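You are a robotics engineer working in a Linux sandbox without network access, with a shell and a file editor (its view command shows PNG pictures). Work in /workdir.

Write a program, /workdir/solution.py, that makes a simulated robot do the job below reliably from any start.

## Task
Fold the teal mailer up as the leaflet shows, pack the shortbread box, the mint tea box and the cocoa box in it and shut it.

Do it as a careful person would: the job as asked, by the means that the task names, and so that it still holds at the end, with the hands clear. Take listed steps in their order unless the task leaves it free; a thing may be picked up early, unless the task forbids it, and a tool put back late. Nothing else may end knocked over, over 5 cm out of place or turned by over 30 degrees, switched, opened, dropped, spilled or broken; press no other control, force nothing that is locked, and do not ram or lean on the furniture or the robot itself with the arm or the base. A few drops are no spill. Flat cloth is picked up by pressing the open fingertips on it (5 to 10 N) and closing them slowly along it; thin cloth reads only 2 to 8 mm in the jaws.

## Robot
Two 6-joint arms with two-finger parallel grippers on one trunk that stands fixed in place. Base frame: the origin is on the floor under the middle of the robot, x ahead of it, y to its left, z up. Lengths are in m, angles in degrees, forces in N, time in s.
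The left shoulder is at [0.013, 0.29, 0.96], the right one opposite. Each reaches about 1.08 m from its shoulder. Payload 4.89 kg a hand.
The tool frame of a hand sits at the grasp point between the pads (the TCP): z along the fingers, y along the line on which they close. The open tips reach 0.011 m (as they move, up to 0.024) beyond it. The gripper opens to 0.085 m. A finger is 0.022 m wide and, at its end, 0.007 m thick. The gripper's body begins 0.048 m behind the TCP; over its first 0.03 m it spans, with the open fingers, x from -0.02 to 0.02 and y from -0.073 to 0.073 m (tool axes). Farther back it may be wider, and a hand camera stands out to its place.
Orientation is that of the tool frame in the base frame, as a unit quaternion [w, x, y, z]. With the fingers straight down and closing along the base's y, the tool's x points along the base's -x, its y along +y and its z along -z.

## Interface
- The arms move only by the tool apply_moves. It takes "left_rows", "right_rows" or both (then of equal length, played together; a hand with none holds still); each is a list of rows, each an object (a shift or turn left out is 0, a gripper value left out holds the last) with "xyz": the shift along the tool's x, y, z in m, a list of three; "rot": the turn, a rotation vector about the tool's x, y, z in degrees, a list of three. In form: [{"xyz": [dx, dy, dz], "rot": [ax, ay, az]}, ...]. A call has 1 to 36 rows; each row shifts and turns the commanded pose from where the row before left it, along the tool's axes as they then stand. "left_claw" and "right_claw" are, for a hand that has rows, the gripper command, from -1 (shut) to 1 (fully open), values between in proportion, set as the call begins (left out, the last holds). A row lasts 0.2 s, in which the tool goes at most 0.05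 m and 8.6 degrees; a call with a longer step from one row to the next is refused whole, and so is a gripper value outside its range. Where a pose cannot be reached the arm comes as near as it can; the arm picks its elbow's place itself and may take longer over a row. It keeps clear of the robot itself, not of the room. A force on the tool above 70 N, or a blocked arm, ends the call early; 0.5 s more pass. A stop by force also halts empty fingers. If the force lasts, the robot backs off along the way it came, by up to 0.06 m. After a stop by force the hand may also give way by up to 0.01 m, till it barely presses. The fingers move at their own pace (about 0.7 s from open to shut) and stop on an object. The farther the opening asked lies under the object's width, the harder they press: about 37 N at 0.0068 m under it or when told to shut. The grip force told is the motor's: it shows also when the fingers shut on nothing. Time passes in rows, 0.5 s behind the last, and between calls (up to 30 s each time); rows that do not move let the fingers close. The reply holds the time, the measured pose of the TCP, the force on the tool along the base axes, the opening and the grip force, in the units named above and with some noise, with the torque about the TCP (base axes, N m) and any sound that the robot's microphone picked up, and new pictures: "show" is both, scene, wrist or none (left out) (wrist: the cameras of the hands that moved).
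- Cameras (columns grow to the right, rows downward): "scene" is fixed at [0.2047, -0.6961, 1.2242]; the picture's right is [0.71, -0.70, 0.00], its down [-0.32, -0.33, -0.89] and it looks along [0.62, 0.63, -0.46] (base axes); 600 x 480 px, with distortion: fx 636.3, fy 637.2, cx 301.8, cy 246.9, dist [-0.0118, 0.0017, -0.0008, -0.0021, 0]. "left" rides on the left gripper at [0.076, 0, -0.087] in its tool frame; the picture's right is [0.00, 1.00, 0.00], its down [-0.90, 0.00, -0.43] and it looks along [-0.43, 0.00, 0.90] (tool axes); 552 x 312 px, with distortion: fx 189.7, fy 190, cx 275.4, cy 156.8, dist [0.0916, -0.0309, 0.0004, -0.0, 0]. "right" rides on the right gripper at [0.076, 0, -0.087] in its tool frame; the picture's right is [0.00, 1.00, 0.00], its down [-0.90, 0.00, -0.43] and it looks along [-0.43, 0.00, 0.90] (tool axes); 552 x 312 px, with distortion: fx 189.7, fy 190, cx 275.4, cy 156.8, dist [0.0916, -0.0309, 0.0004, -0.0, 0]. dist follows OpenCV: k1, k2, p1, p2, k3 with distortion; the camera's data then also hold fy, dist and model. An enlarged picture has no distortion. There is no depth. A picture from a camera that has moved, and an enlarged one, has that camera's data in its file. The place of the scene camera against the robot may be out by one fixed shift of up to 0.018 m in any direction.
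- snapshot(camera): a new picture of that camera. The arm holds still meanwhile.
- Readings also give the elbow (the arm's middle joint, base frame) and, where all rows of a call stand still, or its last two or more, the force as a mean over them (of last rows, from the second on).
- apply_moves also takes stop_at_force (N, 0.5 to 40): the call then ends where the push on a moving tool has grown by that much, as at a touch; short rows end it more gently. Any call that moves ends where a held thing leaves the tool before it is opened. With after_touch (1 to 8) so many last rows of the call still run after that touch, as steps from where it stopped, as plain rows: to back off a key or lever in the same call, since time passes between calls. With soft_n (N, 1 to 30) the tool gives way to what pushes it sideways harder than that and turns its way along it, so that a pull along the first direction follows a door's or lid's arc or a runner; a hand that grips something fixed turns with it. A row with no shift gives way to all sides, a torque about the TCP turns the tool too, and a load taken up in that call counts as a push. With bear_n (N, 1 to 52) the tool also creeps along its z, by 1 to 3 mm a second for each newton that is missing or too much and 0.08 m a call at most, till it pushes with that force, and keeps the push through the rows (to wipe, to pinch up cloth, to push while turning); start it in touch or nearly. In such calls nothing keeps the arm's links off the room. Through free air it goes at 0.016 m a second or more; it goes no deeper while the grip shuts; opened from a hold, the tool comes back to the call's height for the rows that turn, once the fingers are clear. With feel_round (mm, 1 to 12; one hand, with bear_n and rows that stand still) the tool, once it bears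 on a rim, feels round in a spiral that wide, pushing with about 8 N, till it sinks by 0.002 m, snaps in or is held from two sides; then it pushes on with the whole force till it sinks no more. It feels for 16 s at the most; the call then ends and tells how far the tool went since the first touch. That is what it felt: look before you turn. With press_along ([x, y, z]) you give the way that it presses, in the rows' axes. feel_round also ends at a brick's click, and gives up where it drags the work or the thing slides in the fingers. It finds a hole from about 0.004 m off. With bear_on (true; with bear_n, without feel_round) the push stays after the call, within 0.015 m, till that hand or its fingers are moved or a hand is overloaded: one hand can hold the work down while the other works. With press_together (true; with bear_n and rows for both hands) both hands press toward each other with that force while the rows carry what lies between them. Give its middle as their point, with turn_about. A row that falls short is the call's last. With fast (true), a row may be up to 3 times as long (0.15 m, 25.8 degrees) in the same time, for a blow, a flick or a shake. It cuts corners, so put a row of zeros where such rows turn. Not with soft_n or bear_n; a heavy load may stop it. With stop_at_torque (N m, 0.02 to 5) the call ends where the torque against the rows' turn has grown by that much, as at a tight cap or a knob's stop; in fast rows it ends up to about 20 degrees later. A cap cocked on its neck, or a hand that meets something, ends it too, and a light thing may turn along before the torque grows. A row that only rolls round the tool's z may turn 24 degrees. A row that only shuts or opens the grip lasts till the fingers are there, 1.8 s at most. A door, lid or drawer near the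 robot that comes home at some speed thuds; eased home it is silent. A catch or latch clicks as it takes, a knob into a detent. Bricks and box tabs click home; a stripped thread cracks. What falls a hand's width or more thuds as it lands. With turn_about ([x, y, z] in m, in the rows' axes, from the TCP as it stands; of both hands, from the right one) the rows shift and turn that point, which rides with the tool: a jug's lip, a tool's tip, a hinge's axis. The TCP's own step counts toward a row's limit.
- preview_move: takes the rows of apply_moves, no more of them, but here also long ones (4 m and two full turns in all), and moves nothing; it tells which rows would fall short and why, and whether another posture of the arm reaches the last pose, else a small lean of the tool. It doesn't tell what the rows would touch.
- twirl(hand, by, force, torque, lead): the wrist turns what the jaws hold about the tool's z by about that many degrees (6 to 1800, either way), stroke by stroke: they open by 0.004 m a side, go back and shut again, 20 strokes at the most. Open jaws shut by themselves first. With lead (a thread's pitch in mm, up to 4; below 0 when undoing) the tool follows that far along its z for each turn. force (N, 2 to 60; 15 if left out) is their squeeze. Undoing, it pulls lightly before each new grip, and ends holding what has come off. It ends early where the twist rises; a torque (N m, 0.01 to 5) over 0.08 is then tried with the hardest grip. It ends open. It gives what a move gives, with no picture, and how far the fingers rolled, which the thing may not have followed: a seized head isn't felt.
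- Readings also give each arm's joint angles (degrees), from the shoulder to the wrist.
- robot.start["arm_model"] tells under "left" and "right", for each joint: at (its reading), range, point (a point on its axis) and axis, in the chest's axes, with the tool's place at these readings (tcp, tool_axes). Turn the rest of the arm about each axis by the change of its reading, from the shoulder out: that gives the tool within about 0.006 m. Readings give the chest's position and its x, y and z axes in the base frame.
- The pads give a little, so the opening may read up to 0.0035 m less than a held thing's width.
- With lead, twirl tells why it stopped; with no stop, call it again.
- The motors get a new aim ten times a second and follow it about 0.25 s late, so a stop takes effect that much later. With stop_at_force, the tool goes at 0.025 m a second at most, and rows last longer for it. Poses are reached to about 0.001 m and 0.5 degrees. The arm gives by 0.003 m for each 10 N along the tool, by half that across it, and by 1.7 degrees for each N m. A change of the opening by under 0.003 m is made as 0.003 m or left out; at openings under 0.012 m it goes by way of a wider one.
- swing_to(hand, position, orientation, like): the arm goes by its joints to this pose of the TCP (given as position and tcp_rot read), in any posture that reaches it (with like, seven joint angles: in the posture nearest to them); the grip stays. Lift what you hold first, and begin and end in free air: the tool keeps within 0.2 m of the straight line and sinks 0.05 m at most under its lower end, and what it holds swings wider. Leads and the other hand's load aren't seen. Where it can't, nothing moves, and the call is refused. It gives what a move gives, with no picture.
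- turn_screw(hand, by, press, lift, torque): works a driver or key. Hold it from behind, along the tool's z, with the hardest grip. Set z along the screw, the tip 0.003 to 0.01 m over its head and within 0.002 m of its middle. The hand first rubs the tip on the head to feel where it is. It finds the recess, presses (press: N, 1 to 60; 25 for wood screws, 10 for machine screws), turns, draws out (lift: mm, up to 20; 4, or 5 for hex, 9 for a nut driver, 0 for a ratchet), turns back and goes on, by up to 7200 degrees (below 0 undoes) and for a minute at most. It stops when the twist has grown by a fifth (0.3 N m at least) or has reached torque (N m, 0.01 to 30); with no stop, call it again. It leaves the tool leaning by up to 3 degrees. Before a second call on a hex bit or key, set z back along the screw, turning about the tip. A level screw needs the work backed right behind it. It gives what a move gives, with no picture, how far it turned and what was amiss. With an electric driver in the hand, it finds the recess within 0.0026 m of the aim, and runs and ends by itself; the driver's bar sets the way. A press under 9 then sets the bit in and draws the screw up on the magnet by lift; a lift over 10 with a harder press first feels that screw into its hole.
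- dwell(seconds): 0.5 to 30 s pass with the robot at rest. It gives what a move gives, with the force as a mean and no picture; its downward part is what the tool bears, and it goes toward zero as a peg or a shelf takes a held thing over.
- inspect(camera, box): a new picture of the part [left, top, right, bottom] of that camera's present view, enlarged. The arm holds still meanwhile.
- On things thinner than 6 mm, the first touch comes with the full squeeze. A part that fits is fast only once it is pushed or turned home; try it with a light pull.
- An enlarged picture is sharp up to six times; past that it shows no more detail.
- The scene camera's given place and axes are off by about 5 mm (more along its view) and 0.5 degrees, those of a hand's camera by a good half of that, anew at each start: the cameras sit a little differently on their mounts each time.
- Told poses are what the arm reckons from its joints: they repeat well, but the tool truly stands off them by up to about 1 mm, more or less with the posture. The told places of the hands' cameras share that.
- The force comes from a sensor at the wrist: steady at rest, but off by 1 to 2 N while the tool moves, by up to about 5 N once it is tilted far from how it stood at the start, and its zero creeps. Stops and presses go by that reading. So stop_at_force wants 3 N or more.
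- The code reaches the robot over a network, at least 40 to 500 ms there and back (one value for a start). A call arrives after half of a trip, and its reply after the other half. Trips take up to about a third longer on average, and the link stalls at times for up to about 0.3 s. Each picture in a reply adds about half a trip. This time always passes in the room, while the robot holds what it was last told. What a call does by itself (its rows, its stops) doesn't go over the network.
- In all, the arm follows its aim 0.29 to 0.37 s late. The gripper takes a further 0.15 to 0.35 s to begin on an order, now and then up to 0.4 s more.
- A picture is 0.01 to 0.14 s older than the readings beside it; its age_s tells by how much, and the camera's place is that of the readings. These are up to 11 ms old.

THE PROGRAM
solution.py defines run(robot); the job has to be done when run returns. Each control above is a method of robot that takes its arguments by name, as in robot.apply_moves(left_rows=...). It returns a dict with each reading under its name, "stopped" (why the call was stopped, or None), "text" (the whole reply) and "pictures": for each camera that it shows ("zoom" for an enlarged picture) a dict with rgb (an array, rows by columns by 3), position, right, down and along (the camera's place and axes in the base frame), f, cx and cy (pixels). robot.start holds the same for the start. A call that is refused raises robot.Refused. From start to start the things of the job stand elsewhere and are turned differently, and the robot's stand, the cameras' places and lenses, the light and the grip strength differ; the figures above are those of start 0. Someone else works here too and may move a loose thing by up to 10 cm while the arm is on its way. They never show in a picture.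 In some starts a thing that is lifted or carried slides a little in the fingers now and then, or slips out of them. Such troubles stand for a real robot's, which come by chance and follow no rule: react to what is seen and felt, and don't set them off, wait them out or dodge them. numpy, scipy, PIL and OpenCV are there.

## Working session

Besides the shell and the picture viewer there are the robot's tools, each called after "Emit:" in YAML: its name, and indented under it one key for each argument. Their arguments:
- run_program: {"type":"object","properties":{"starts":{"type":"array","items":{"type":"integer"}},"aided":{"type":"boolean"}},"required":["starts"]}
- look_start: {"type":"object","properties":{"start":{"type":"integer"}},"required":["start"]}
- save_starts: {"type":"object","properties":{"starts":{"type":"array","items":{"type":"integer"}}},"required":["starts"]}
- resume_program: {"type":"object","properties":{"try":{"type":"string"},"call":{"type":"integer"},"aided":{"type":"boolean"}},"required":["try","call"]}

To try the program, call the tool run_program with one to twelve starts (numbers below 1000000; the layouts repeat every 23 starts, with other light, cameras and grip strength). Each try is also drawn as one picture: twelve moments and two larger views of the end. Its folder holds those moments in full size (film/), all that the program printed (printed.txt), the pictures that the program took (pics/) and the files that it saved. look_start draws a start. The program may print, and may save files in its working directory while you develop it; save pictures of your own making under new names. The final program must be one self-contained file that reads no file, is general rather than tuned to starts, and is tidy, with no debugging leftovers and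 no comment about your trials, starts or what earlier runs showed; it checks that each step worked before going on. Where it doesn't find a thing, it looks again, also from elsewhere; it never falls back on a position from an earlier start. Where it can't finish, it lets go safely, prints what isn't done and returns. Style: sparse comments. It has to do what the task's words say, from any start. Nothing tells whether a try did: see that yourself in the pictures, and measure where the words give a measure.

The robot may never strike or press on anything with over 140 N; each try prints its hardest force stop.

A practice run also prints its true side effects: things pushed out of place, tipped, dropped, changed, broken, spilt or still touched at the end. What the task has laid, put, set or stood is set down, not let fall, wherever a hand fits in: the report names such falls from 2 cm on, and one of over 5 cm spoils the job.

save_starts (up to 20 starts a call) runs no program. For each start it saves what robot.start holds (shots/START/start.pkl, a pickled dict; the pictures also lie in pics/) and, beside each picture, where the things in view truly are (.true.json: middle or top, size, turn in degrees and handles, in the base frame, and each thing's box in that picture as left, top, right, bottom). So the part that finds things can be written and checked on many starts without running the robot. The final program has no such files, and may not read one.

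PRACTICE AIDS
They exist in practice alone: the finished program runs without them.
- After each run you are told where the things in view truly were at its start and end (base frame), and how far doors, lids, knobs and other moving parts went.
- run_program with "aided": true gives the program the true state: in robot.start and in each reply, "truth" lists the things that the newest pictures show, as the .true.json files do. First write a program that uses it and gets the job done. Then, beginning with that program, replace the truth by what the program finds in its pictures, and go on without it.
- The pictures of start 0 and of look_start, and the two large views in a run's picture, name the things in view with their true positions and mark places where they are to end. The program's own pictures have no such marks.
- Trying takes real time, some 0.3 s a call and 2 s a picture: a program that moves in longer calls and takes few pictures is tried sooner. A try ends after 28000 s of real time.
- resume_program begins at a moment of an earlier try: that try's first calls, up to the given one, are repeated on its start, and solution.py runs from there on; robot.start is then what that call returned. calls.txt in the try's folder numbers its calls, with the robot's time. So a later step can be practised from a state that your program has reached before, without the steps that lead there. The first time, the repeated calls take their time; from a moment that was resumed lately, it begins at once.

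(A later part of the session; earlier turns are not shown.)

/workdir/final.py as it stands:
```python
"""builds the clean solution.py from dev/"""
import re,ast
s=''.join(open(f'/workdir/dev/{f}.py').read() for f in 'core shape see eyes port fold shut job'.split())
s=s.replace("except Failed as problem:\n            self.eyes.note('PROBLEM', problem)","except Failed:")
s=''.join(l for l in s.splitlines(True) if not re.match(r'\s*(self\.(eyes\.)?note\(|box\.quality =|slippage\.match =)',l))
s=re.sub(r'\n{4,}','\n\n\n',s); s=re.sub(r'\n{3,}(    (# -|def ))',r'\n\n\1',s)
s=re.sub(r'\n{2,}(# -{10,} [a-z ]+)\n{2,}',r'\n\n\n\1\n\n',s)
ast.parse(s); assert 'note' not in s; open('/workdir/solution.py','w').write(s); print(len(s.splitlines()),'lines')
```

```bash
cd /workdir; d=$(ls -d runs/* | sort -V | tail -1); echo $d; cut -c1-190 $d/log.txt
```

```text
runs/058_start41
 669.7 wing 90     off [ 1. -3.] -0.1 tilt 0 | bw=91 llw=73 l=-10 rlw=95 | L [-3.  1.  2.] 50 R [ 2. -6. 29.] 20 
 674.4 wing in     off [ 1. -3.] -0.1 tilt 0 | bw=89 llw=144 l=-24 tf=54 | L [2. 0. 0.] 48 R [ 2. -5. 28.] 20 
 682.3 wing over   off [ 1. -3.] -0.1 tilt 0 | bw=88 llw=162 l=-26 tf=54 | L [2. 1. 1.] 15 R [ 2. -5. 29.] 20 
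 691.4 wing        off [ 1. -3.] -0.1 tilt 0 | bw=89 llw=96 l=-21 rlw=95 | L [ 0. -0. -0.] 68 R [ 2. -6. 29.] 20 
 694.0 end         off [ 1. -3.] -0.1 tilt 0 | llw=96 l=-21 rlw=95 tf=54 | L [-0.  0.  0.] 68 R [-0.  0. -0.] 20 
DONE
```

```bash
cd /workdir && python3 final.py && wc solution.py && sed -n 1,420p solution.py
```

```text
1402 lines
 1402  8192 69795 solution.py
"""Folds the teal mailer at the table's edge, packs the three boxes and shuts it.

Lengths are in mm, angles in degrees. The mailer's frame has X to the right, Y toward the lid and Z up.
A side is +1 (right) or -1 (left); moves are written for the right side and mirrored.
"""
import re
from itertools import product

import cv2
import numpy as np
from scipy.optimize import least_squares
from scipy.spatial.distance import cdist
from scipy.spatial.transform import Rotation

RIGHT, LEFT = 1, -1
NAME = {RIGHT: 'right', LEFT: 'left'}
X, Y, Z = np.eye(3)
SHUT, OPEN = 0.0, 85.0


class Failed(Exception):
    pass


# ---------------------------------------------------------------- geometry

def sin(a):
    return np.sin(np.radians(a))


def cos(a):
    return np.cos(np.radians(a))


def wrap(a, period=360):
    return (a + period / 2) % period - period / 2


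def turn(axis, angle):
    return Rotation.from_rotvec(np.asarray(axis, float) * np.radians(angle)).as_matrix()


def pose(p, R=np.eye(3)):
    T = np.eye(4)
    T[:3, :3], T[:3, 3] = R, p
    return T


def flat_pose(x, y, yaw, z=0.0):
    return pose((x, y, z), turn(Z, yaw))


def yaw_of(T):
    return np.degrees(np.arctan2(T[1, 0], T[0, 0]))


def apply(T, points):
    return np.asarray(points, float) @ T[:3, :3].T + T[:3, 3]


def shifted(T, dx=0.0, dy=0.0, dz=0.0):
    return pose(T[:3, 3] + (dx, dy, dz), T[:3, :3])


def withdrawn(T, by):
    return T @ pose((0, 0, -by))


def blend(A, B, t):
    spin = Rotation.from_matrix(A[:3, :3].T @ B[:3, :3]).as_rotvec()
    return pose(A[:3, 3] + (B[:3, 3] - A[:3, 3]) * t, A[:3, :3] @ Rotation.from_rotvec(spin * t).as_matrix())


def apart(A, B):
    return np.linalg.norm(A[:3, 3] - B[:3, 3]), np.degrees(Rotation.from_matrix(A[:3, :3].T @ B[:3, :3]).magnitude())


def tip_reach(width):
    return np.interp(width, [0, 22, 45, 66, 85], [24, 23.5, 21.5, 17, 11])


def hand(point, tilt=0.0, heading=90.0, camera=-90.0, width=SHUT, corner=(0, 0)):
    """Tool pose with the fingertips (or a corner of them, in tool x and y) at point.

    The fingers point down with the camera toward the azimuth `camera`, then tilt to point toward `heading`.
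    """
    R = turn((sin(heading), -cos(heading), 0), tilt) @ turn(Z, camera) @ np.diag([1.0, -1, -1])
    return pose(np.asarray(point, float) - R @ (*corner, tip_reach(width)), R)


def mirrored(T, side):
    return np.diag([side, 1.0, 1, 1]) @ T @ np.diag([1.0, side, 1, 1])


# ---------------------------------------------------------------- arms

JOINT_LOW = np.array([-170, -95, 12, -64, 8, -172])
JOINT_HIGH = np.array([170, 110, 160, 270, 170, 172])


def solve_arm(side, T):
    """Joint angles and the points from shoulder to wrist, or None where the pose is out of reach."""
    flip = np.diag([1.0, side, 1])
    R, shoulder = flip @ T[:3, :3] @ flip, np.array([60.0, -420, 960])
    wrist = flip @ T[:3, 3] - 242 * R[:, 2] - shoulder
    q1 = np.degrees(np.arctan2(wrist[1], wrist[0]) - np.arcsin(min(1, 134 / np.hypot(*wrist[:2]))))
    A = turn(Z, q1)
    along, wrist = A.T @ R[:, 2], A.T @ wrist
    q5 = np.degrees(np.arccos(np.clip(along[1], -1, 1)))
    pitch = np.degrees(np.arctan2(-along[0], -along[2]))
    fore = wrist - 100 * np.array([cos(pitch), 0, -sin(pitch)])
    bend = (fore[0] ** 2 + fore[2] ** 2 - 425 ** 2 - 392 ** 2) / (2 * 425 * 392)
    if abs(bend) > 1:
        return None
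    q3 = np.degrees(np.arccos(bend))
    q2 = np.degrees(np.arctan2(fore[0], fore[2]) - np.arctan2(392 * sin(q3), 425 + 392 * cos(q3)))
    across = (A @ turn(Y, pitch) @ turn(-X, q5)).T @ R[:, 0]
    q = np.array([q1, q2, q3, (q2 + q3 - pitch + 76) % 360 - 76, q5, np.degrees(np.arctan2(across[2], -across[0]))])
    if (q < JOINT_LOW).any() or (q > JOINT_HIGH).any():
        return None
    points = np.array([(425 * sin(q2), 7, 425 * cos(q2)), (fore[0], 7, fore[2]), fore, wrist])
    return q, (points @ A.T + shoulder) @ flip


def arm_gap(right, left):
    """Least distance between the middle lines of the two arms, from the elbows to the fingertips."""
    chains = [np.vstack([solve_arm(side, T)[1], T[:3, 3]]) for side, T in ((RIGHT, right), (LEFT, left))]
    return cdist(*(np.linspace(chain[:-1], chain[1:], 10).reshape(-1, 3) for chain in chains)).min()


def between(A, B, step=45.0):
    count = max(1, int(np.ceil(max(np.divide(apart(A, B), (step, 8.2))))))
    return [blend(A, B, (k + 1) / count) for k in range(count)]


class Arms:
    def __init__(self, robot):
        self.robot = robot
        self.reply = robot.start
        self.aim = {side: self.measured(side) for side in NAME}
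        self.y_range = (-np.inf, np.inf)
        self.stop, self.unplayed = '', {}

    def read(self, side, what):
        return np.asarray(self.reply[f'{NAME[side]}_{what}'], float)

    def measured(self, side):
        return pose(self.read(side, 'position') * 1000, Rotation.from_quat(np.roll(self.read(side, 'tcp_rot'), -1)).as_matrix())

    def width(self, side):
        return float(self.read(side, 'grip_width')) * 1000

    def force(self, side):
        return self.read(side, 'ft_force')

    def holds(self, side):
        return self.read(side, 'grasp_force') > 3

    def reaches(self, side, poses):
        low, high = self.y_range
        return all(arm is not None and low < arm[1][:, 1].min() and arm[1][:, 1].max() < high for arm in (solve_arm(side, T) for T in poses))

    def plan(self, paths, step, rest):
        track = {side: [self.aim[side]] for side in paths}
        for i in range(max(map(len, paths.values()))):
            legs = {side: (track[side][-1], path[min(i, len(path) - 1)]) for side, path in paths.items()}
            count = max(1, *(int(np.ceil(max(np.divide(apart(*leg), (step, 8.2))) - 1e-6)) for leg in legs.values()))
            for side, leg in legs.items():
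                track[side] += [blend(*leg, (k + 1) / count) for k in range(count)]
        return {side: poses + poses[-1:] * rest for side, poses in track.items()}

    def move(self, paths, widths=None, step=45.0, rest=0, **options):
        """Plays the paths (lists of poses by side) together; returns True where a call was stopped."""
        track = self.plan(paths, step, rest)
        for side, poses in track.items():
            if not self.reaches(side, poses[1:]):
                raise Failed(f'the {NAME[side]} hand cannot reach {poses[-1][:3, 3].round()}')
        total = len(next(iter(track.values()))) - 1
        for first in range(0, total, 36):
            last, call = min(first + 36, total), dict(options)
            for side, poses in track.items():
                steps = [np.linalg.inv(poses[i]) @ poses[i + 1] for i in range(first, last)]
                call[NAME[side] + '_rows'] = [{'xyz': (D[:3, 3] / 1000).tolist(),
                                               'rot': Rotation.from_matrix(D[:3, :3]).as_rotvec(degrees=True).tolist()} for D in steps]
                if widths and side in widths and first == 0:
                    call[NAME[side] + '_claw'] = float(np.clip(widths[side] / 42.5 - 1, -1, 1))
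            self.reply = self.robot.apply_moves(**call)
            self.stop = self.reply['stopped'] or next((line for line in self.reply['text'].splitlines() if 'out of reach' in line), '')
            for side in track:
                adrift = apart(track[side][last], self.measured(side))[0] > 2 and np.linalg.norm(self.force(side)) < 6
                self.aim[side] = self.measured(side) if self.stop or adrift or 'bear_n' in options else track[side][last]
            if self.stop:
                row = re.search(r'row (\d+)', self.stop)
                self.unplayed = {side: poses[min(first + int(row[1]), last) if row else last:] for side, poses in track.items()}
                return True
        return False

    def go(self, paths, widths=None, **options):
        """A move that has to be completed. Card that slips off a finger stops a call as a lost load would, so it goes on then."""
        for _ in range(10):
            if not self.move(paths, widths, **options):
                return
            if 'held thing' not in self.stop:
                break
            paths, widths = self.unplayed, None
        raise Failed(self.stop)

    def grip(self, side, width):
        self.move({side: [self.aim[side]]}, {side: width}, rest=2)

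    def bear(self, side, force):
        """Presses straight down and keeps pressing while the other hand works."""
        down = self.aim[side][:3, :3].T @ -Z
        self.move({side: [self.aim[side]]}, rest=4, bear_n=force, bear_on=True, press_along=down.tolist())

    def dwell(self, seconds):
        self.reply = self.robot.dwell(seconds=seconds)


# ---------------------------------------------------------------- shapes

TABLE_Z, CARD = 740.0, 3.0
WALL_Y, SIDE_X, TOP_X, EAR_X, WING_X = 58.9, 93.2, 152.2, 89.8, 82.0
LID_Z, LID_LENGTH, RIM_Z = 60.5, 114.3, 62.0
INSIDE, OUTSIDE = np.array([84.8, 57.4]), np.array([94.7, 60.4])
FRONT, BACK = -1, 1
BOXES = {'shortbread': (80, 45, 30), 'mint tea': (75, 45, 36), 'cocoa': (60, 42, 34)}


def rectangle(left, right, near, far):
    return [(left, near), (right, near), (right, far), (left, far)]


def outline(corners, spacing=5.0):
    corners = np.c_[corners, np.zeros(len(corners))]
    return np.vstack([a + np.outer((np.arange(count) + 0.5) / count, b - a) for a, b in zip(corners, np.roll(corners, -1, 0))
                      for count in [int(np.linalg.norm(b - a) / spacing) + 1]])


def blank_panels():
    """Parent, a point on the crease, crease axis and corners of each panel of the flat blank."""
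    flap = [(77.5, 232.2), (77.5, 263), (75.8, 271.4), (71, 278.5), (63.9, 283.3), (55.5, 285)]
    ear = [(90, 61.5), (142, 61.5), (145, 65), (145, 100), (120, 113.5), (90, 116)]
    wing = [(82, 226.5), (132, 208), (132, 169), (123, 153), (115, 141), (108, 134), (97, 125.5), (90, 123), (82, 121.5)]
    panels = {'floor': (None, (0, 0), X, rectangle(-SIDE_X, SIDE_X, -WALL_Y, WALL_Y)),
              'front': ('floor', (0, -WALL_Y), -X, rectangle(-90, 90, -117.3, -WALL_Y)),
              'back': ('floor', (0, WALL_Y), X, rectangle(-90, 90, WALL_Y, 117.9)),
              'lid': ('back', (0, 117.9), X, rectangle(-82.5, 82.5, 117.9, 232.2)),
              'flap': ('lid', (0, 232.2), X, flap + [(-x, y) for x, y in flap[::-1]])}
    for side in NAME:
        for name, parent, crease, corners in (
                (('ear', side, FRONT), 'front', EAR_X, np.multiply(ear, (1, -1))), (('ear', side, BACK), 'back', EAR_X, ear),
                (('wing', side), 'lid', WING_X, wing),
                (('outer', side), 'floor', SIDE_X, rectangle(SIDE_X, TOP_X, -60.3, 60.3)),
                (('top', side), ('outer', side), TOP_X, rectangle(TOP_X, 159.1, -56, 56)),
                (('inner', side), ('top', side), 159.1, [(159.1, -56), (217, -53), (217, 53), (159.1, 56)])):
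            panels[name] = (parent, (side * crease, 0), -side * Y, np.multiply(corners, (side, 1)))
    return panels


PANELS = blank_panels()
OUTLINES = {name: outline(panel[3]) for name, panel in PANELS.items()}
BLANK = np.vstack(list(OUTLINES.values()))


class Shape:
    """Flat faces on the table, of which the first so many show clearly. The values are x, y, yaw and any crease angles."""
    half_thickness, clear, level = 0.0, None, 0.0

    @property
    def frame(self):
        return flat_pose(*self.values[:3], TABLE_Z + self.level)

    def faces(self, eye):
        """Outline of each face in the base frame, on the side that is turned to the eye."""
        return [apply(T, points) + T[:3, 2] * self.half_thickness * np.sign(T[:3, 2] @ (eye - T[:3, 3])) for T, points in self.placed()]


class Mailer(Shape):
    colour, half_thickness = 'teal', CARD / 2

    def __init__(self, x, y, yaw):
        self.values, self.creases = np.array([x, y, yaw], float), []

    def angle(self, name):
        return self.values[3 + self.creases.index(name)] if name in self.creases else 0.0

    def expect(self, name, angle):
        if name not in self.creases:
            self.creases.append(name)
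            self.values = np.append(self.values, 0.0)
        self.values[3 + self.creases.index(name)] = angle

    def lean(self):
        return 90 - self.angle('back') - self.angle('lid')

    def local(self, points):
        return apply(np.linalg.inv(self.frame), points)

    def surrounds(self, x, y):
        return ('outer', RIGHT) in self.creases and (np.abs(self.local((x, y, 0))[:2]) < INSIDE).all()

    def clearance(self, points, inside):
        """How far points that reach into the folded tray, or down beside it, stay from its walls, wings and open lid."""
        if ('outer', RIGHT) not in self.creases:
            return np.inf
        x, y, z = self.local(points).T
        plan, behind = np.abs([x, y]).T, y - WALL_Y - np.maximum(z - LID_Z, 0) * np.tan(np.radians(self.lean()))
        walls = np.maximum((INSIDE - plan).min(1) if inside else (plan - OUTSIDE).max(1), z - RIM_Z)
        lid = np.max([abs(x) - 86, z - 220, behind - 5, np.minimum(-behind - 2, np.maximum(74 - abs(x), 27 - y))], 0)
        return min(walls.min(), lid.min())

    def placed(self):
        poses = {None: shifted(self.frame, dz=CARD / 2)}
        for name, (parent, crease, axis, _) in PANELS.items():
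            poses[name] = poses[parent]
            if name in self.creases:
                R, point = turn(axis, self.angle(name)), np.array([*crease, 0])
                poses[name] = poses[parent] @ pose(point - R @ point, R)
        return [(poses[name], OUTLINES[name]) for name in PANELS]


class Box(Shape):
    clear = 1

    def __init__(self, name, size, x, y, yaw=0.0, level=0.0):
        self.colour, self.size, self.values, self.level = name, np.array(size, float), np.array([x, y, yaw], float), level
        self.sides = []
        for axis in range(3):
            R = np.roll(np.eye(3), axis, 0)
            a, b, c = R.T @ self.size / 2
            self.sides += [(pose(R[:, 2] * c * end + Z * size[2] / 2, R), outline(rectangle(-a, a, -b, b), 3)) for end in (1, -1)]

    def placed(self):
        frame = self.frame
        return [(frame @ T, points) for T, points in self.sides]

    def footprint(self):
        return apply(*self.placed()[0])[:, :2]


# ---------------------------------------------------------------- seeing

CELL = 4.0
GRID = np.stack(np.meshgrid(np.arange(280, 1320, CELL), np.arange(-780, 620, CELL), indexing='ij'), -1)
OPEN_FINGER = np.array([(0, 165), (270, 165), (215, 80), (135, 48), (92, 14), (56, 14), (56, 60), (70, 112), (60, 122), (0, 122)])
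MOUNT_SPREAD = np.array([3, 3, 3, 0.35, 0.35, 0.35])


def cell_of(points):
    return (np.asarray(points)[..., :2] - GRID[0, 0]) / CELL


def lookup(image, uv):
    uv = np.nan_to_num(uv, nan=-9).astype(np.float32)
    return cv2.remap(image.astype(np.float32), uv.reshape(len(uv), -1, 2), None, cv2.INTER_LINEAR).reshape(uv.shape[:-1])


def filled(size, polygons):
    image = np.zeros(size, np.uint8)
    for polygon in polygons:
        polygon = polygon[np.isfinite(polygon).all(1)]
        if len(polygon) > 2:
            cv2.fillPoly(image, [np.round(np.clip(polygon, -5000, 5000) * 16).astype(np.int32)], 1, shift=4)
    return image


class View:
    """A hand camera's picture. The mount is that camera's offset from its told pose, shared by all its pictures."""

    def __init__(self, picture, mount, width=OPEN):
        self.lens, self.mount = picture, mount
        self.told = pose(np.asarray(picture['position']) * 1000, np.column_stack([picture[axis] for axis in ('right', 'down', 'along')]))
        self.rgb = np.asarray(picture['rgb'], np.float32)
        hue, saturation, value = cv2.split(cv2.cvtColor(self.rgb / 255, cv2.COLOR_RGB2HSV))

        def hues(middle, spread, least=0.28, darkest=0.2):
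            return (np.abs(wrap(hue - middle)) < spread) & (saturation > least) & (value > darkest)

        fingers = OPEN_FINGER, OPEN_FINGER - (0.62 * (OPEN - width), 0)
        self.seen = filled(hue.shape, [finger * (side, 1) + (picture['cx'], picture['cy']) for side in NAME for finger in fingers]) == 0
        self.seen[:2] = self.seen[-2:] = self.seen[:, :2] = self.seen[:, -2:] = False
        self.mask = {'teal': hues(175, 32, darkest=0.11), 'wood': hues(36, 17), 'shortbread': hues(0, 13, 0.4),
                     'mint tea': hues(103, 38, 0.3), 'cocoa': hues(295, 42, 0.22, 0.15)}
        self.background = self.mask['wood'] | hues(175, 32, darkest=0) | (value < 0.1)
        self.greenness = self.rgb @ np.float32([-0.57, 1, -0.43]) / 50

    def camera(self):
        return self.told @ pose(self.mount[:3], turn(self.mount[3:], 1))

    def project(self, points):
        local = apply(np.linalg.inv(self.camera()), points)
        x, y = np.moveaxis(local[..., :2] / np.where(local[..., 2:] > 10, local[..., 2:], np.nan), -1, 0)
        k1, k2, p1, p2, k3 = self.lens.get('dist', np.zeros(5))
        r2 = np.minimum(x * x + y * y, 3.2)
        scale = 1 + k1 * r2 + k2 * r2 ** 2 + k3 * r2 ** 3
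        return np.stack([self.lens['cx'] + self.lens['f'] * (x * scale + 2 * p1 * x * y + p2 * (r2 + 2 * x * x)),
                         self.lens['cy'] + self.lens.get('fy', self.lens['f']) * (y * scale + 2 * p2 * x * y + p1 * (r2 + 2 * y * y))], -1)

    def overhead(self, image, height=0.0):
        """The image laid out on the grid, as if everything in it were at that height."""
        return lookup(image * self.seen, self.project(np.dstack([GRID, np.full(GRID.shape[:2], TABLE_Z + height)])))

    def detail(self):
        level = np.log(self.rgb[..., 1] + 20)
        return cv2.GaussianBlur(level, (0, 0), 1) - cv2.GaussianBlur(level, (0, 0), 6)

    def solid(self, colour):
        return self.mask[colour] if colour not in BOXES else ~self.background

    def edges(self, shape, reach):
        """Pairs outline points on the shape's silhouette with the nearby edge: indices, edge points, normals, number tried."""
        drawn = [self.project(face) for face in shape.faces(self.told[:3, 3])]
        uv = np.vstack(drawn[:shape.clear])
        tangent = np.vstack([np.roll(face, -1, 0) - np.roll(face, 1, 0) for face in drawn[:shape.clear]])
        normal = tangent[:, ::-1] * (1, -1) / (np.linalg.norm(tangent, axis=1, keepdims=True) + 1e-9)
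        body = filled(self.seen.shape, drawn)
        ahead, behind = (lookup(body, uv + normal * d) for d in (2, -2))
        normal *= np.sign(behind - ahead)[:, None]
        steps = np.arange(-reach - 2, reach + 2.1, 0.5)
```

```bash
cd /workdir && sed -n 420,900p solution.py
```

```text
        steps = np.arange(-reach - 2, reach + 2.1, 0.5)
        lines = uv[:, None] + normal[:, None] * steps[:, None]
        tried = np.flatnonzero((np.abs(behind - ahead) > 0.9) & (lookup(self.seen, lines).min(1) > 0.9))
        if not len(tried):
            return tried, uv[tried], normal[tried], 0
        solid = lookup(self.solid(shape.colour), lines[tried])
        level = lookup(self.greenness, lines[tried]) if shape.colour == 'teal' else solid
        drop = (level[:, 2:-6] - level[:, 6:-2]) * (solid[:, :-8] > 0.5) * (solid[:, 8:] < 0.5)
        best = np.argmax(drop / (1 + (steps[4:-4] / reach) ** 2), 1)
        near = best[:, None] + np.arange(8)
        slope = np.maximum(np.take_along_axis(level[:, :-1] - level[:, 1:], near, 1), 0) ** 2
        offset = (slope * (steps[near] + 0.25)).sum(1) / (slope.sum(1) + 1e-9)
        found = drop.max(1) > 0.2
        index = tried[found]
        return index, uv[index] + normal[index] * offset[found, None], normal[index], len(tried)


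def search(shape, views, yaws, span):
    """Moves the shape to where its shadows from the cameras cover most of its colour and least of the background."""
    evidence = [view.overhead(np.where(view.mask[shape.colour], 1.0, np.where(view.solid(shape.colour), 0.5, -0.7))) for view in views]
    border, best, start = int(span / CELL), (-np.inf,), shape.values[:3].copy()
    for yaw in yaws:
        shape.values[2], score = start[2] + yaw, 0
        for view, image in zip(views, evidence):
            eye = view.camera()[:3, 3]
            cast = [cell_of(eye + (face - eye) * (eye[2] - TABLE_Z) / np.maximum(eye[2] - face[:, 2:], 20))[:, ::-1] for face in shape.faces(eye)]
            shadow = filled(image.shape, cast) + 2 * filled(image.shape, cast[:shape.clear])
            left, top, width, height = cv2.boundingRect(shadow)
            if width:
                window = np.pad(image, border)[top:top + height + 2 * border, left:left + width + 2 * border]
                score = score + cv2.matchTemplate(window, shadow[top:top + height, left:left + width].astype(np.float32), cv2.TM_CCORR)
        if np.ndim(score) and score.max() > best[0]:
            best = (score.max(), *((np.array(np.unravel_index(score.argmax(), score.shape)) - border) * CELL), yaw)
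    shape.values[:3] = start + (best[1:] or 0)


def fit(shape, views, mounts=(), reaches=(7, 4, 2.5, 2)):
    """Fits the shape, and any camera mounts given, to the edges seen. Returns the share of its outline that matches."""
    count = len(shape.values)
    prior = np.r_[shape.values, np.zeros(6 * len(mounts))]
    spread = np.r_[20, 20, 10, np.full(count - 3, 4.0), np.tile(MOUNT_SPREAD / 3, len(mounts))]

    def errors(values):
        shape.values = values[:count].copy()
        for mount, part in zip(mounts, values[count:].reshape(-1, 6)):
            mount[:] = part
        misses = [((view.project(np.vstack(shape.faces(view.told[:3, 3]))[index]) - points) * normals).sum(1)
                  for view, (index, points, normals, _) in zip(views, pairs)]
        return np.nan_to_num(np.concatenate(misses))

    values = np.concatenate([shape.values, *mounts])
    for reach in reaches:
        pairs = [view.edges(shape, reach) for view in views]
        for _ in range(3):
            miss = errors(values)
            slopes = np.column_stack([(errors(values + step) - miss) / 0.05 for step in np.eye(len(values)) * 0.05])
            weighted = slopes.T / (1 + (miss / (reach / 3)) ** 2) ** 2
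            values = values - np.linalg.solve(weighted @ slopes + np.diag(spread ** -2), weighted @ miss + (values - prior) / spread ** 2)
        miss = errors(values)
    return (np.abs(miss) < 1.2).sum() / max(sum(pair[3] for pair in pairs), 30)


def mismatch(mailer, views):
    """Counts the teal pixels well outside the mailer's silhouette and the background pixels well inside it."""
    total, margin = 0, np.ones((5, 5), np.uint8)
    for view in views:
        body = filled(view.seen.shape, [view.project(face) for face in mailer.faces(view.told[:3, 3])])
        total += np.count_nonzero(view.seen & np.where(view.mask['teal'], cv2.dilate(body, margin) == 0, cv2.erode(body, margin) > 0))
    return total


def try_angles(mailer, views, creases):
    """Sets each crease to another angle where that explains the pictures clearly better."""
    for crease in 2 * list(creases):
        scores = {mailer.angle(crease): mismatch(mailer, views) - 50}
        for angle in np.arange(-44.0, 125, 8):
            mailer.expect(crease, angle)
            scores.setdefault(angle, mismatch(mailer, views))
        mailer.expect(crease, min(scores, key=scores.get))


def densest(views, colour, height, size):
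    """Where most of a colour is seen within a square of that size, or None."""
    window = (int(size / CELL),) * 2
    amount, seen = (cv2.blur(sum(view.overhead(image(view), height) for view in views), window) for image in (lambda v: v.mask[colour], lambda v: 1.0))
    share = amount / np.maximum(seen, 1)
    return GRID[np.unravel_index(share.argmax(), share.shape)] if share.max() > 0.12 else None


def find_blank(views):
    middle = densest(views, 'teal', CARD, 240)
    if middle is None:
        return None
    mailer = Mailer(*middle, 0)
    search(mailer, views, np.arange(-180, 180, 4), 160)
    return mailer


def find_box(name, views, near=None, level=0.0):
    """Tries the box on each of its faces, the usual one first."""
    middle = densest(views, name, 25, 48) if near is None else near
    if middle is None:
        return None
    length, width, height = BOXES[name]
    best, found = 0.45, None
    for size, handicap in (((length, width, height), 0), ((length, height, width), 0.1), ((width, height, length), 0.1)):
        box = Box(name, size, *middle, level=level)
        search(box, views, np.arange(0, 180, 10), 48)
        quality = fit(box, views, reaches=(8, 5, 3, 2)) - handicap
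        if quality > best:
            best, found = quality, box
        if best > 0.75:
            break
    return found


def top_of(box):
    return apply(box.frame, np.mgrid[-0.4:0.41:0.025, -0.35:0.36:0.035, 1:2].reshape(3, -1).T * box.size)


def shown(box, views):
    """The share of the box's colour where its top should be, in the best of the views."""
    return max(lookup(view.mask[box.colour], view.project(top_of(box))).mean() for view in views)


def slippage(box, T, before, after):
    """How far the print on a box has slid in the tool's axes since it was gripped at T, or None where it no longer matches."""
    top, shifts = top_of(box), np.mgrid[-9:9.1:0.5, 0:1, -2:24.1:0.5].reshape(3, -1).T
    then = lookup(before.detail(), before.project(top[None]))
    now = lookup(after.detail(), before.project(top + (shifts @ T[:3, :3].T)[:, None]))
    match = 1 - cdist(now, then, 'correlation')[:, 0]
    return shifts[match.argmax()] if match.max() > 0.55 else None


def find_table_edge(views):
    """Returns the near edge as the line x = slope * y + offset."""
    points = []
    for view in views:
        wood, other = view.overhead(view.mask['wood']), view.overhead(~view.mask['wood'] & ~view.mask['teal'])
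        for column in np.flatnonzero(np.abs(GRID[0, :, 1] + 50) < 400):
            row = np.argmax(cv2.blur(wood[:, column], (1, 5), anchor=(0, 0)) > 0.9)
            if row > 8 and other[row - 6:row - 3, column].min() > 0.9 and GRID[row, 0, 0] < view.told[0, 3] + 30:
                points.append((GRID[0, column, 1], GRID[row, 0, 0] + CELL * (2.5 - wood[row - 3:row + 3, column].sum())))
    if len(points) < 40:
        return None
    y, x = np.transpose(points)
    return least_squares(lambda line: np.polyval(line, y) - x, [0, np.median(x)], loss='cauchy').x


MIDDLE_Y = -40.0
TABLE_EDGE_Y = -34.0
HAND_CAMERA = np.array([76.0, 0, -87])


def gaze(eye, target):
    """Tool pose with the hand camera at eye and the target in clear view above the fingers."""
    dx, dy, dz = np.subtract(target, eye)
    heading = np.degrees(np.arctan2(dy, dx))
    R = hand(eye, np.degrees(np.arctan2(np.hypot(dx, dy), -dz)) - 17, heading, heading + 180)[:3, :3]
    return pose(eye - R @ HAND_CAMERA, R)


STANDBY = hand((230, -90, 170))
WATCH = [gaze((210, -170, 300), (0, 30, 40)), gaze((260, -90, 400), (0, 40, 40))]
PROFILE = gaze((270, -50, 72), (0, -20, 62))


class Eyes:
    """Keeps track of the mailer, the boxes and the free table."""

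    def __init__(self, arms):
        self.arms = arms
        self.mounts = {side: np.zeros(6) for side in NAME}
        self.mailer, self.boxes = None, {}

    def glance(self, side):
        return View(self.arms.robot.snapshot(camera=NAME[side])['pictures'][NAME[side]], self.mounts[side], self.arms.width(side))

    def look(self, paths):
        self.arms.go(paths, dict.fromkeys(paths, OPEN), rest=2)
        return [self.glance(side) for side in paths]

    def overview(self, sides, attempt=0):
        out = 240 + 45 * attempt
        return [view for x, z in ((610, 320), (780, 280))
                for view in self.look({side: [hand((x, MIDDLE_Y - side * out, TABLE_Z + z), 12, 0, camera=180)] for side in sides})]

    def survey(self):
        """Finds the blank and the table's edge. The blank's known outline also calibrates the two cameras."""
        for attempt in range(3):
            views = self.overview(NAME, attempt)
            self.mailer = find_blank(views)
            if self.mailer is None:
                continue
            x, y, _ = np.clip(apply(self.mailer.frame, (0, 50, 0)), (730, -160, 0), (770, 60, 0))
            views += self.look({side: [hand((x, y - side * 170, TABLE_Z + 210), camera=-90 * side)] for side in NAME})
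            fit(self.mailer, views)
            quality, edge = fit(self.mailer, views, list(self.mounts.values())), find_table_edge(views)
            if quality > 0.85 and edge is not None:
                break
        else:
            raise Failed('the flat mailer or the edge of the table was not found')
        yaw = -90 - np.degrees(np.arctan(edge[0]))
        self.station = flat_pose(np.polyval(edge, MIDDLE_Y), MIDDLE_Y, yaw, TABLE_Z) @ pose((0, -TABLE_EDGE_Y, 0))
        self.map_room(views)
        for name in BOXES:
            self.find(name, views)

    def map_room(self, views):
        """Maps the distance to the leaflet and the table's far and side edges. Walls may stand close, so the arms keep to the table."""
        wood = np.max([view.overhead(view.mask['wood']) for view in views], 0) > 0.7
        table = GRID[0, wood.sum(0) > 30, 1]
        self.arms.y_range = (table.min() - 100, table.max() + 65)
        blank = filled(wood.shape, [cell_of(face)[:, ::-1] for face in self.mailer.faces(Z)]) > 0
        near = GRID[..., 0] < self.station[0, 3]
        blocked = cv2.morphologyEx((~wood & ~blank & ~near).astype(np.uint8), cv2.MORPH_OPEN, np.ones((15, 15), np.uint8))
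        self.room_map = cv2.distanceTransform(1 - blocked, cv2.DIST_L2, 5) * CELL

    def room(self, points):
        return lookup(self.room_map, cell_of(np.atleast_2d(points))[:, ::-1])

    def find(self, name, views=()):
        for attempt in range(-1 if views else 0, 3):
            views = views if attempt < 0 else self.overview(NAME, attempt)
            near = densest(views, name, 25, 48)
            if near is not None and self.mailer.surrounds(*near):
                box = find_box(name, self.peek(attempt), level=CARD)
            else:
                box = find_box(name, views)
            if box is not None:
                self.boxes[name] = box
                return box
        raise Failed(f'the {name} box was not found')

    def peek(self, attempt=0):
        """Looks down into the tray."""
        rest = {side: [self.mailer.frame @ mirrored(STANDBY, side)] for side in NAME}
        self.arms.go(rest)
        views = self.look({RIGHT: [self.mailer.frame @ hand(((0, 30, -30)[attempt], -20, 135), width=OPEN)]})
        self.arms.go(rest)
        return views

    def locate(self, doubtful=()):
        """Measures the mailer's place and crease angles. The doubtful creases may be far from what is expected."""
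        expected = self.mailer.values.copy()
        for T in WATCH:
            views = self.look({side: [self.station @ mirrored(T, side)] for side in NAME})
            for span, turned in ((0, 0), (140, 32), (300, 32 if self.mailer.creases else 180)):
                self.mailer.values = expected.copy()
                if span:
                    search(self.mailer, views, np.arange(-turned, turned + 1, 4), span)
                fit(self.mailer, views, reaches=(12, 7, 4))
                try_angles(self.mailer, views, doubtful)
                quality = fit(self.mailer, views)
                if quality > 0.7:
                    return views
        raise Failed('the mailer was not found where and how it should be')

    def measure_lid(self, views):
        """A gap under the lid hardly shows from above, so this adds a level view from each side."""
        views += self.look({side: [self.mailer.frame @ mirrored(PROFILE, side)] for side in NAME})
        try_angles(self.mailer, views, ['lid'])
        quality = fit(self.mailer, views)


# ---------------------------------------------------------------- carrying

SQUEEZE = 2.5
PIVOT = np.array([0.0, 50, 0])
WORK_AREA = np.mgrid[-325:326:25, -50:326:25, 0:1].reshape(3, -1).T
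TRAY_AREA = np.mgrid[-170:171:20, -80:161:20, 0:1].reshape(3, -1).T
SLOTS = {'shortbread': (48.0, 1.0), 'mint tea': (-48.0, 1.0), 'cocoa': (0.0, -8.0)}
HIGH_GRIP, OVER_RIM = 19.0, RIM_Z + 18
NOOKS = {'front': (145, -60.3, FRONT), 'back': (145, 60.3, BACK), 'flap': (77.5, 232.2, BACK)}


def gripper_points(width):
    tip, half = tip_reach(width), width / 2
    corners = [(11, half + y, tip - z) for y in (0, 13) for z in (0, 12, 24, 36)] + [(14, half + 31, tip - 41), (15, 74, -70), (53, 20, -83)]
    return np.array([(a * x, b * y, z) for x, y, z in corners for a in (-1, 1) for b in (-1, 1)] + [(97, y, z) for y in (-14, 14) for z in (-83, -115)])


def side_of(box):
    return RIGHT if box.values[1] < MIDDLE_Y else LEFT


def packing_grip(box):
    """The short box goes in last, between the others, so it is held by its ends with the knuckles above the rim."""
    axis, height = (0, HIGH_GRIP) if box.colour == 'cocoa' else (1, 9)
    return dict(axes=[axis], tilts=[0], depth=box.size[2] - height)


class Porter:
    def __init__(self, arms, eyes):
        self.arms, self.eyes = arms, eyes
        self.gripped, self.felt, self.unseen = None, dict.fromkeys(NAME, 0.3), set()

    def clearance(self, T, width, name):
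        """How far the gripper stays from the table, the tray, the other boxes and the leaflet, which leans back."""
        points = apply(T, gripper_points(width))
        height = points[:, 2] - TABLE_Z
        inside = self.eyes.mailer.surrounds(*T[:2, 3])
        gaps = [height + 8, self.eyes.room(points) + 0.3 * height - 10, np.full(len(points), self.eyes.mailer.clearance(points, inside))]
        for other in self.eyes.boxes.values():
            if other.colour != name:
                outside = np.abs(apply(np.linalg.inv(other.frame), points) - Z * other.size / 2) - other.size / 2
                gaps.append(outside.max(1))
        return np.min(gaps)

    def grasps(self, box, axes=(1, 0), tilts=(0, 12, 24, 36, -12, -24, -36, -48), depth=24.0, spare=22.0):
        """Reachable, clear grips as (pose in the box's frame, width, opening), best first. The jaws close along one of the axes."""
        found = []
        for axis in axes:
            width, opening = box.size[axis], min(box.size[axis] + spare, OPEN)
            for camera in (90 * (1 - axis), 90 * (1 - axis) + 180):
                for tilt in tilts:
                    G = hand((0, 0, box.size[2] - depth + 11 * abs(sin(tilt))), tilt, camera + 180, camera, width)
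                    G[:2, 3] = 0
                    T, side = box.frame @ G, side_of(box)
                    path = [shifted(T, dx=12), shifted(T, dz=45), *between(self.eyes.station @ mirrored(STANDBY, side), withdrawn(T, 85))]
                    clear = min(self.clearance(withdrawn(T, by), opening, box.colour) for by in (0, 25, 85))
                    if clear > 2 and self.arms.reaches(side, path):
                        found.append((abs(tilt) + 25 * (width > 50) + 40 * (width > 76) + T[0, 0] * 10 - 4 * min(clear, 12), G, width, opening))
        return [grasp[1:] for grasp in sorted(found, key=lambda grasp: grasp[0])]

    def pick(self, name, exact=False, **choice):
        """Looks at the box from just above, then grips it gently. Returns the hand, its pose in the box's frame and the width, or None."""
        for _ in range(6):
            box = self.eyes.boxes[name]
            side, options = side_of(box), self.grasps(box, **choice)
            if not options:
                return None
            G, width, opening = options[0]
            hover = withdrawn(box.frame @ G, 85)
            seen = find_box(name, self.eyes.look({side: self.way(side, hover)}), box.values[:2], box.level)
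            if seen is None:
                self.eyes.find(name)
                continue
            seen.values[2] = box.values[2] + wrap(seen.values[2] - box.values[2], 180)
            self.eyes.boxes[name] = seen
            if max(apart(seen.frame, box.frame)) > 8 or (seen.size != box.size).any():
                continue
            T = seen.frame @ G
            self.arms.go({side: [withdrawn(T, 45)]}, {side: opening}, rest=1)
            if not self.arms.move({side: [T]}, stop_at_force=8):
                self.arms.grip(side, width - SQUEEZE)
                self.gripped, held = self.eyes.glance(side), Box(name, seen.size, *seen.values, seen.level)
                quality = fit(held, [self.gripped], reaches=(6, 4, 2))
                if self.arms.holds(side) and (quality > 0.42 or not exact):
                    return side, G, width
            self.release(side, opening, 85)
        raise Failed(f'the {name} box could not be gripped')

    def way(self, side, T):
        """The straight way to a pose, or by way of the standby pose where the wrist cannot turn that way round."""
        return [T] if self.arms.reaches(side, between(self.arms.aim[side], T)) else [self.eyes.station @ mirrored(STANDBY, side), T]

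    def carry(self, side, name, T, then):
        """Carries the held box low over the table to T and on, first clear of the tray if need be. Returns whether it is still held."""
        start, way_out, mailer = self.arms.aim[side], [], self.eyes.mailer
        x, y, _ = mailer.local(start[:3, 3])
        if ('outer', RIGHT) in mailer.creases and abs(x) < 150 and y < 60:
            up = OVER_RIM - self.eyes.boxes[name].level
            way_out = [shifted(start, *mailer.frame[:3, :3] @ step) for step in ((0, 0, up), (0, -58 - y, up), (200 * side - x, -58 - y, up))]
            start = shifted(way_out[-1], dz=-OVER_RIM)
        others = [box.values[:2] for box in self.eyes.boxes.values() if box.colour != name]
        lift = 18 if cdist(np.linspace(start, T, 30)[:, :2, 3], others).min() > 105 else 44
        stopped = self.arms.move({side: [*way_out, shifted(start, dz=lift), shifted(T, dz=lift), *then]}, step=20)
        if not stopped and self.arms.holds(side):
            return True
        self.unseen.add(name)
        if self.arms.holds(side):
            self.arms.move({side: [shifted(self.arms.aim[side], dz=-OVER_RIM)]}, step=4, stop_at_force=4)
        self.release(side, self.arms.width(side) + 10)
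        return False

    def set_down(self, side, T):
        """Lowers the held box until it stands. Returns how much too high that was."""
        self.arms.move({side: [shifted(T, dz=-4)]}, step=2, stop_at_force=4)
        return self.arms.aim[side][2, 3] - T[2, 3]

    def release(self, side, width, by=70):
        self.arms.grip(side, min(width, OPEN))
        self.arms.go({side: [withdrawn(self.arms.aim[side], by)]})

    def free_spots(self, box, busy):
        """The box moved to each place that is out of the way and within easy reach, nearest first."""
        side, others = side_of(box), [other.values[:2] for other in self.eyes.boxes.values() if other is not box]
        spots = apply(self.eyes.station, np.mgrid[380:541:20, 40:281:20, 0:1].reshape(3, -1).T * (side, 1, 1))[:, :2]
        spare = np.min([cdist(spots, busy).min(1) - 70, cdist(spots, others).min(1) - 125, self.eyes.room(spots) - 65], 0)
        cost = 0.3 * np.linalg.norm(spots - box.values[:2], axis=1) - 3 * np.minimum(spare, 10)
        return [Box(box.colour, box.size, *spots[i], box.values[2] + yaw) for i in np.argsort(cost) if spare[i] > -15 for yaw in (0, 45, -45)]

    def put_aside(self, name, busy):
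        for _ in range(5):
            box = self.eyes.find(name) if name in self.unseen else self.eyes.boxes[name]
            self.unseen.discard(name)
            if cdist(box.footprint(), busy).min() > 20 and self.grasps(box, **packing_grip(box)):
                return
            held = self.pick(name) or self.pick(name, depth=box.size[2] - HIGH_GRIP, spare=9)
            if held is None:
                raise Failed(f'the {name} box is out of reach')
            side, G, width = held
            box, start = self.eyes.boxes[name], self.arms.aim[side]
            for spot in self.free_spots(box, busy):
                T = spot.frame @ G
                if self.arms.reaches(side, [*between(shifted(start, dz=45), shifted(T, dz=45)), T, withdrawn(T, 85)]) \
                        and self.clearance(T, width + 22, name) > 8 and self.grasps(spot, **packing_grip(spot)):
                    break
            else:
                self.release(side, width + 22)
                raise Failed(f'there is no room to put the {name} box aside')
            if self.carry(side, name, T, [shifted(T, dz=14)]):
                self.set_down(side, T)
                spot.values[:2] = (self.arms.aim[side] @ np.linalg.inv(G))[:2, 3]
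                self.eyes.boxes[name] = spot
                self.release(side, width + 22, 85)
        raise Failed(f'the {name} box could not be put aside')

    # ------------------------------------------------------------ the flat blank

    def route(self):
        """Poses of the blank: clear of the leaflet first, then round, then out to the table's edge."""
        start, goal = (T @ pose(PIVOT) for T in (self.eyes.mailer.frame, self.eyes.station))
        stops = [start, goal]
        if apart(start, goal)[1] > 8:
            stops[1:1] = [pose(shifted(goal, dx=25)[:3, 3], T[:3, :3]) for T in stops]
        poses = [start]
        for A, B in zip(stops, stops[1:]):
            count = int(max(np.divide(apart(A, B), (12, 3)))) + 1
            poses += [blend(A, B, (k + 1) / count) for k in range(count)]
        return [T @ pose(-PIVOT) for T in poses]

    def clear_way(self):
        busy = np.vstack([apply(T, BLANK[::5] * 1.04) for T in self.route()] + [apply(self.eyes.station, WORK_AREA)])[:, :2]
        for name in sorted(BOXES, key=lambda name: self.eyes.boxes[name].values[0]):
            self.put_aside(name, busy)

    def cages(self, route):
        """Pairs of fingers in opposite nooks of the blank, each with the number of poses of the route that it can follow."""
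        def finger(side, nook, half):
            x, y, end = NOOKS[nook]
            camera = 90 * round((-135 * side - yaw_of(route[0]) - np.clip(turned / 2, -50, 50)) / 90)
            size = (7, 11) if camera % 180 else (11, 7)
            return lambda gap, z: hand((half * (x + gap + size[0]), y + end * (gap + size[1]), z), camera=camera)

        turned = wrap(yaw_of(route[-1]) - yaw_of(route[0]))
        for half, far, side in product(NAME, ('back', 'flap'), NAME):
            fingers = {side: finger(side, 'front', half), -side: finger(-side, far, -half)}
            count = 0
            for T in route:
                right, left = (T @ fingers[side](12, 0) for side in (RIGHT, LEFT))
                if not (self.arms.reaches(RIGHT, [right, shifted(right, dz=80)]) and self.arms.reaches(LEFT, [left, shifted(left, dz=80)]) and arm_gap(right, left) > 150
                        and left[1, 3] - right[1, 3] > 170 and self.eyes.room([right[:3, 3], left[:3, 3]]).min() > 25):
                    break
                count += 1
            yield count + 0.5 * (far == 'back') + 0.25 * (half * turned > 0), fingers

    def skim(self, side, path, felt):
        """Keeps a fingertip lightly on the table, but just above it while it has yet to come in over the edge."""
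        inside = apply(np.linalg.inv(self.eyes.station), [T[:3, 3] for T in path])[:, 1] - TABLE_EDGE_Y
        if inside[0] > 5:
            self.felt[side] = max(felt, -1)
        coming = [here < 15 and inside[k:].max() > max(here, -18) + 0.5 for k, here in enumerate(inside)]
        return [shifted(T, dz=self.felt[side] + (1.0 if high else -0.4)) for T, high in zip(path, coming)]

    def tip_heights(self):
        return {side: self.arms.measured(side)[2, 3] - tip_reach(SHUT) - TABLE_Z for side in NAME}

    def stroke(self, route, fingers):
        """Moves the caged blank along the route for as long as neither finger has climbed onto the card."""
        felt = self.tip_heights()
        paths = {side: self.skim(side, [T @ finger(1.3, 0) for T in route], felt[side]) for side, finger in fingers.items()}
        for first in range(0, len(route), 8):
            if max(self.tip_heights().values()) > 1.9:
                return
            stopped = self.arms.move({side: path[first:first + 8] for side, path in paths.items()}, stop_at_force=22)
            T = self.arms.aim[RIGHT] @ np.linalg.inv(fingers[RIGHT](1.3, 0))
            self.eyes.mailer.values[:3] = *T[:2, 3], yaw_of(T)
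            if stopped:
                return
```

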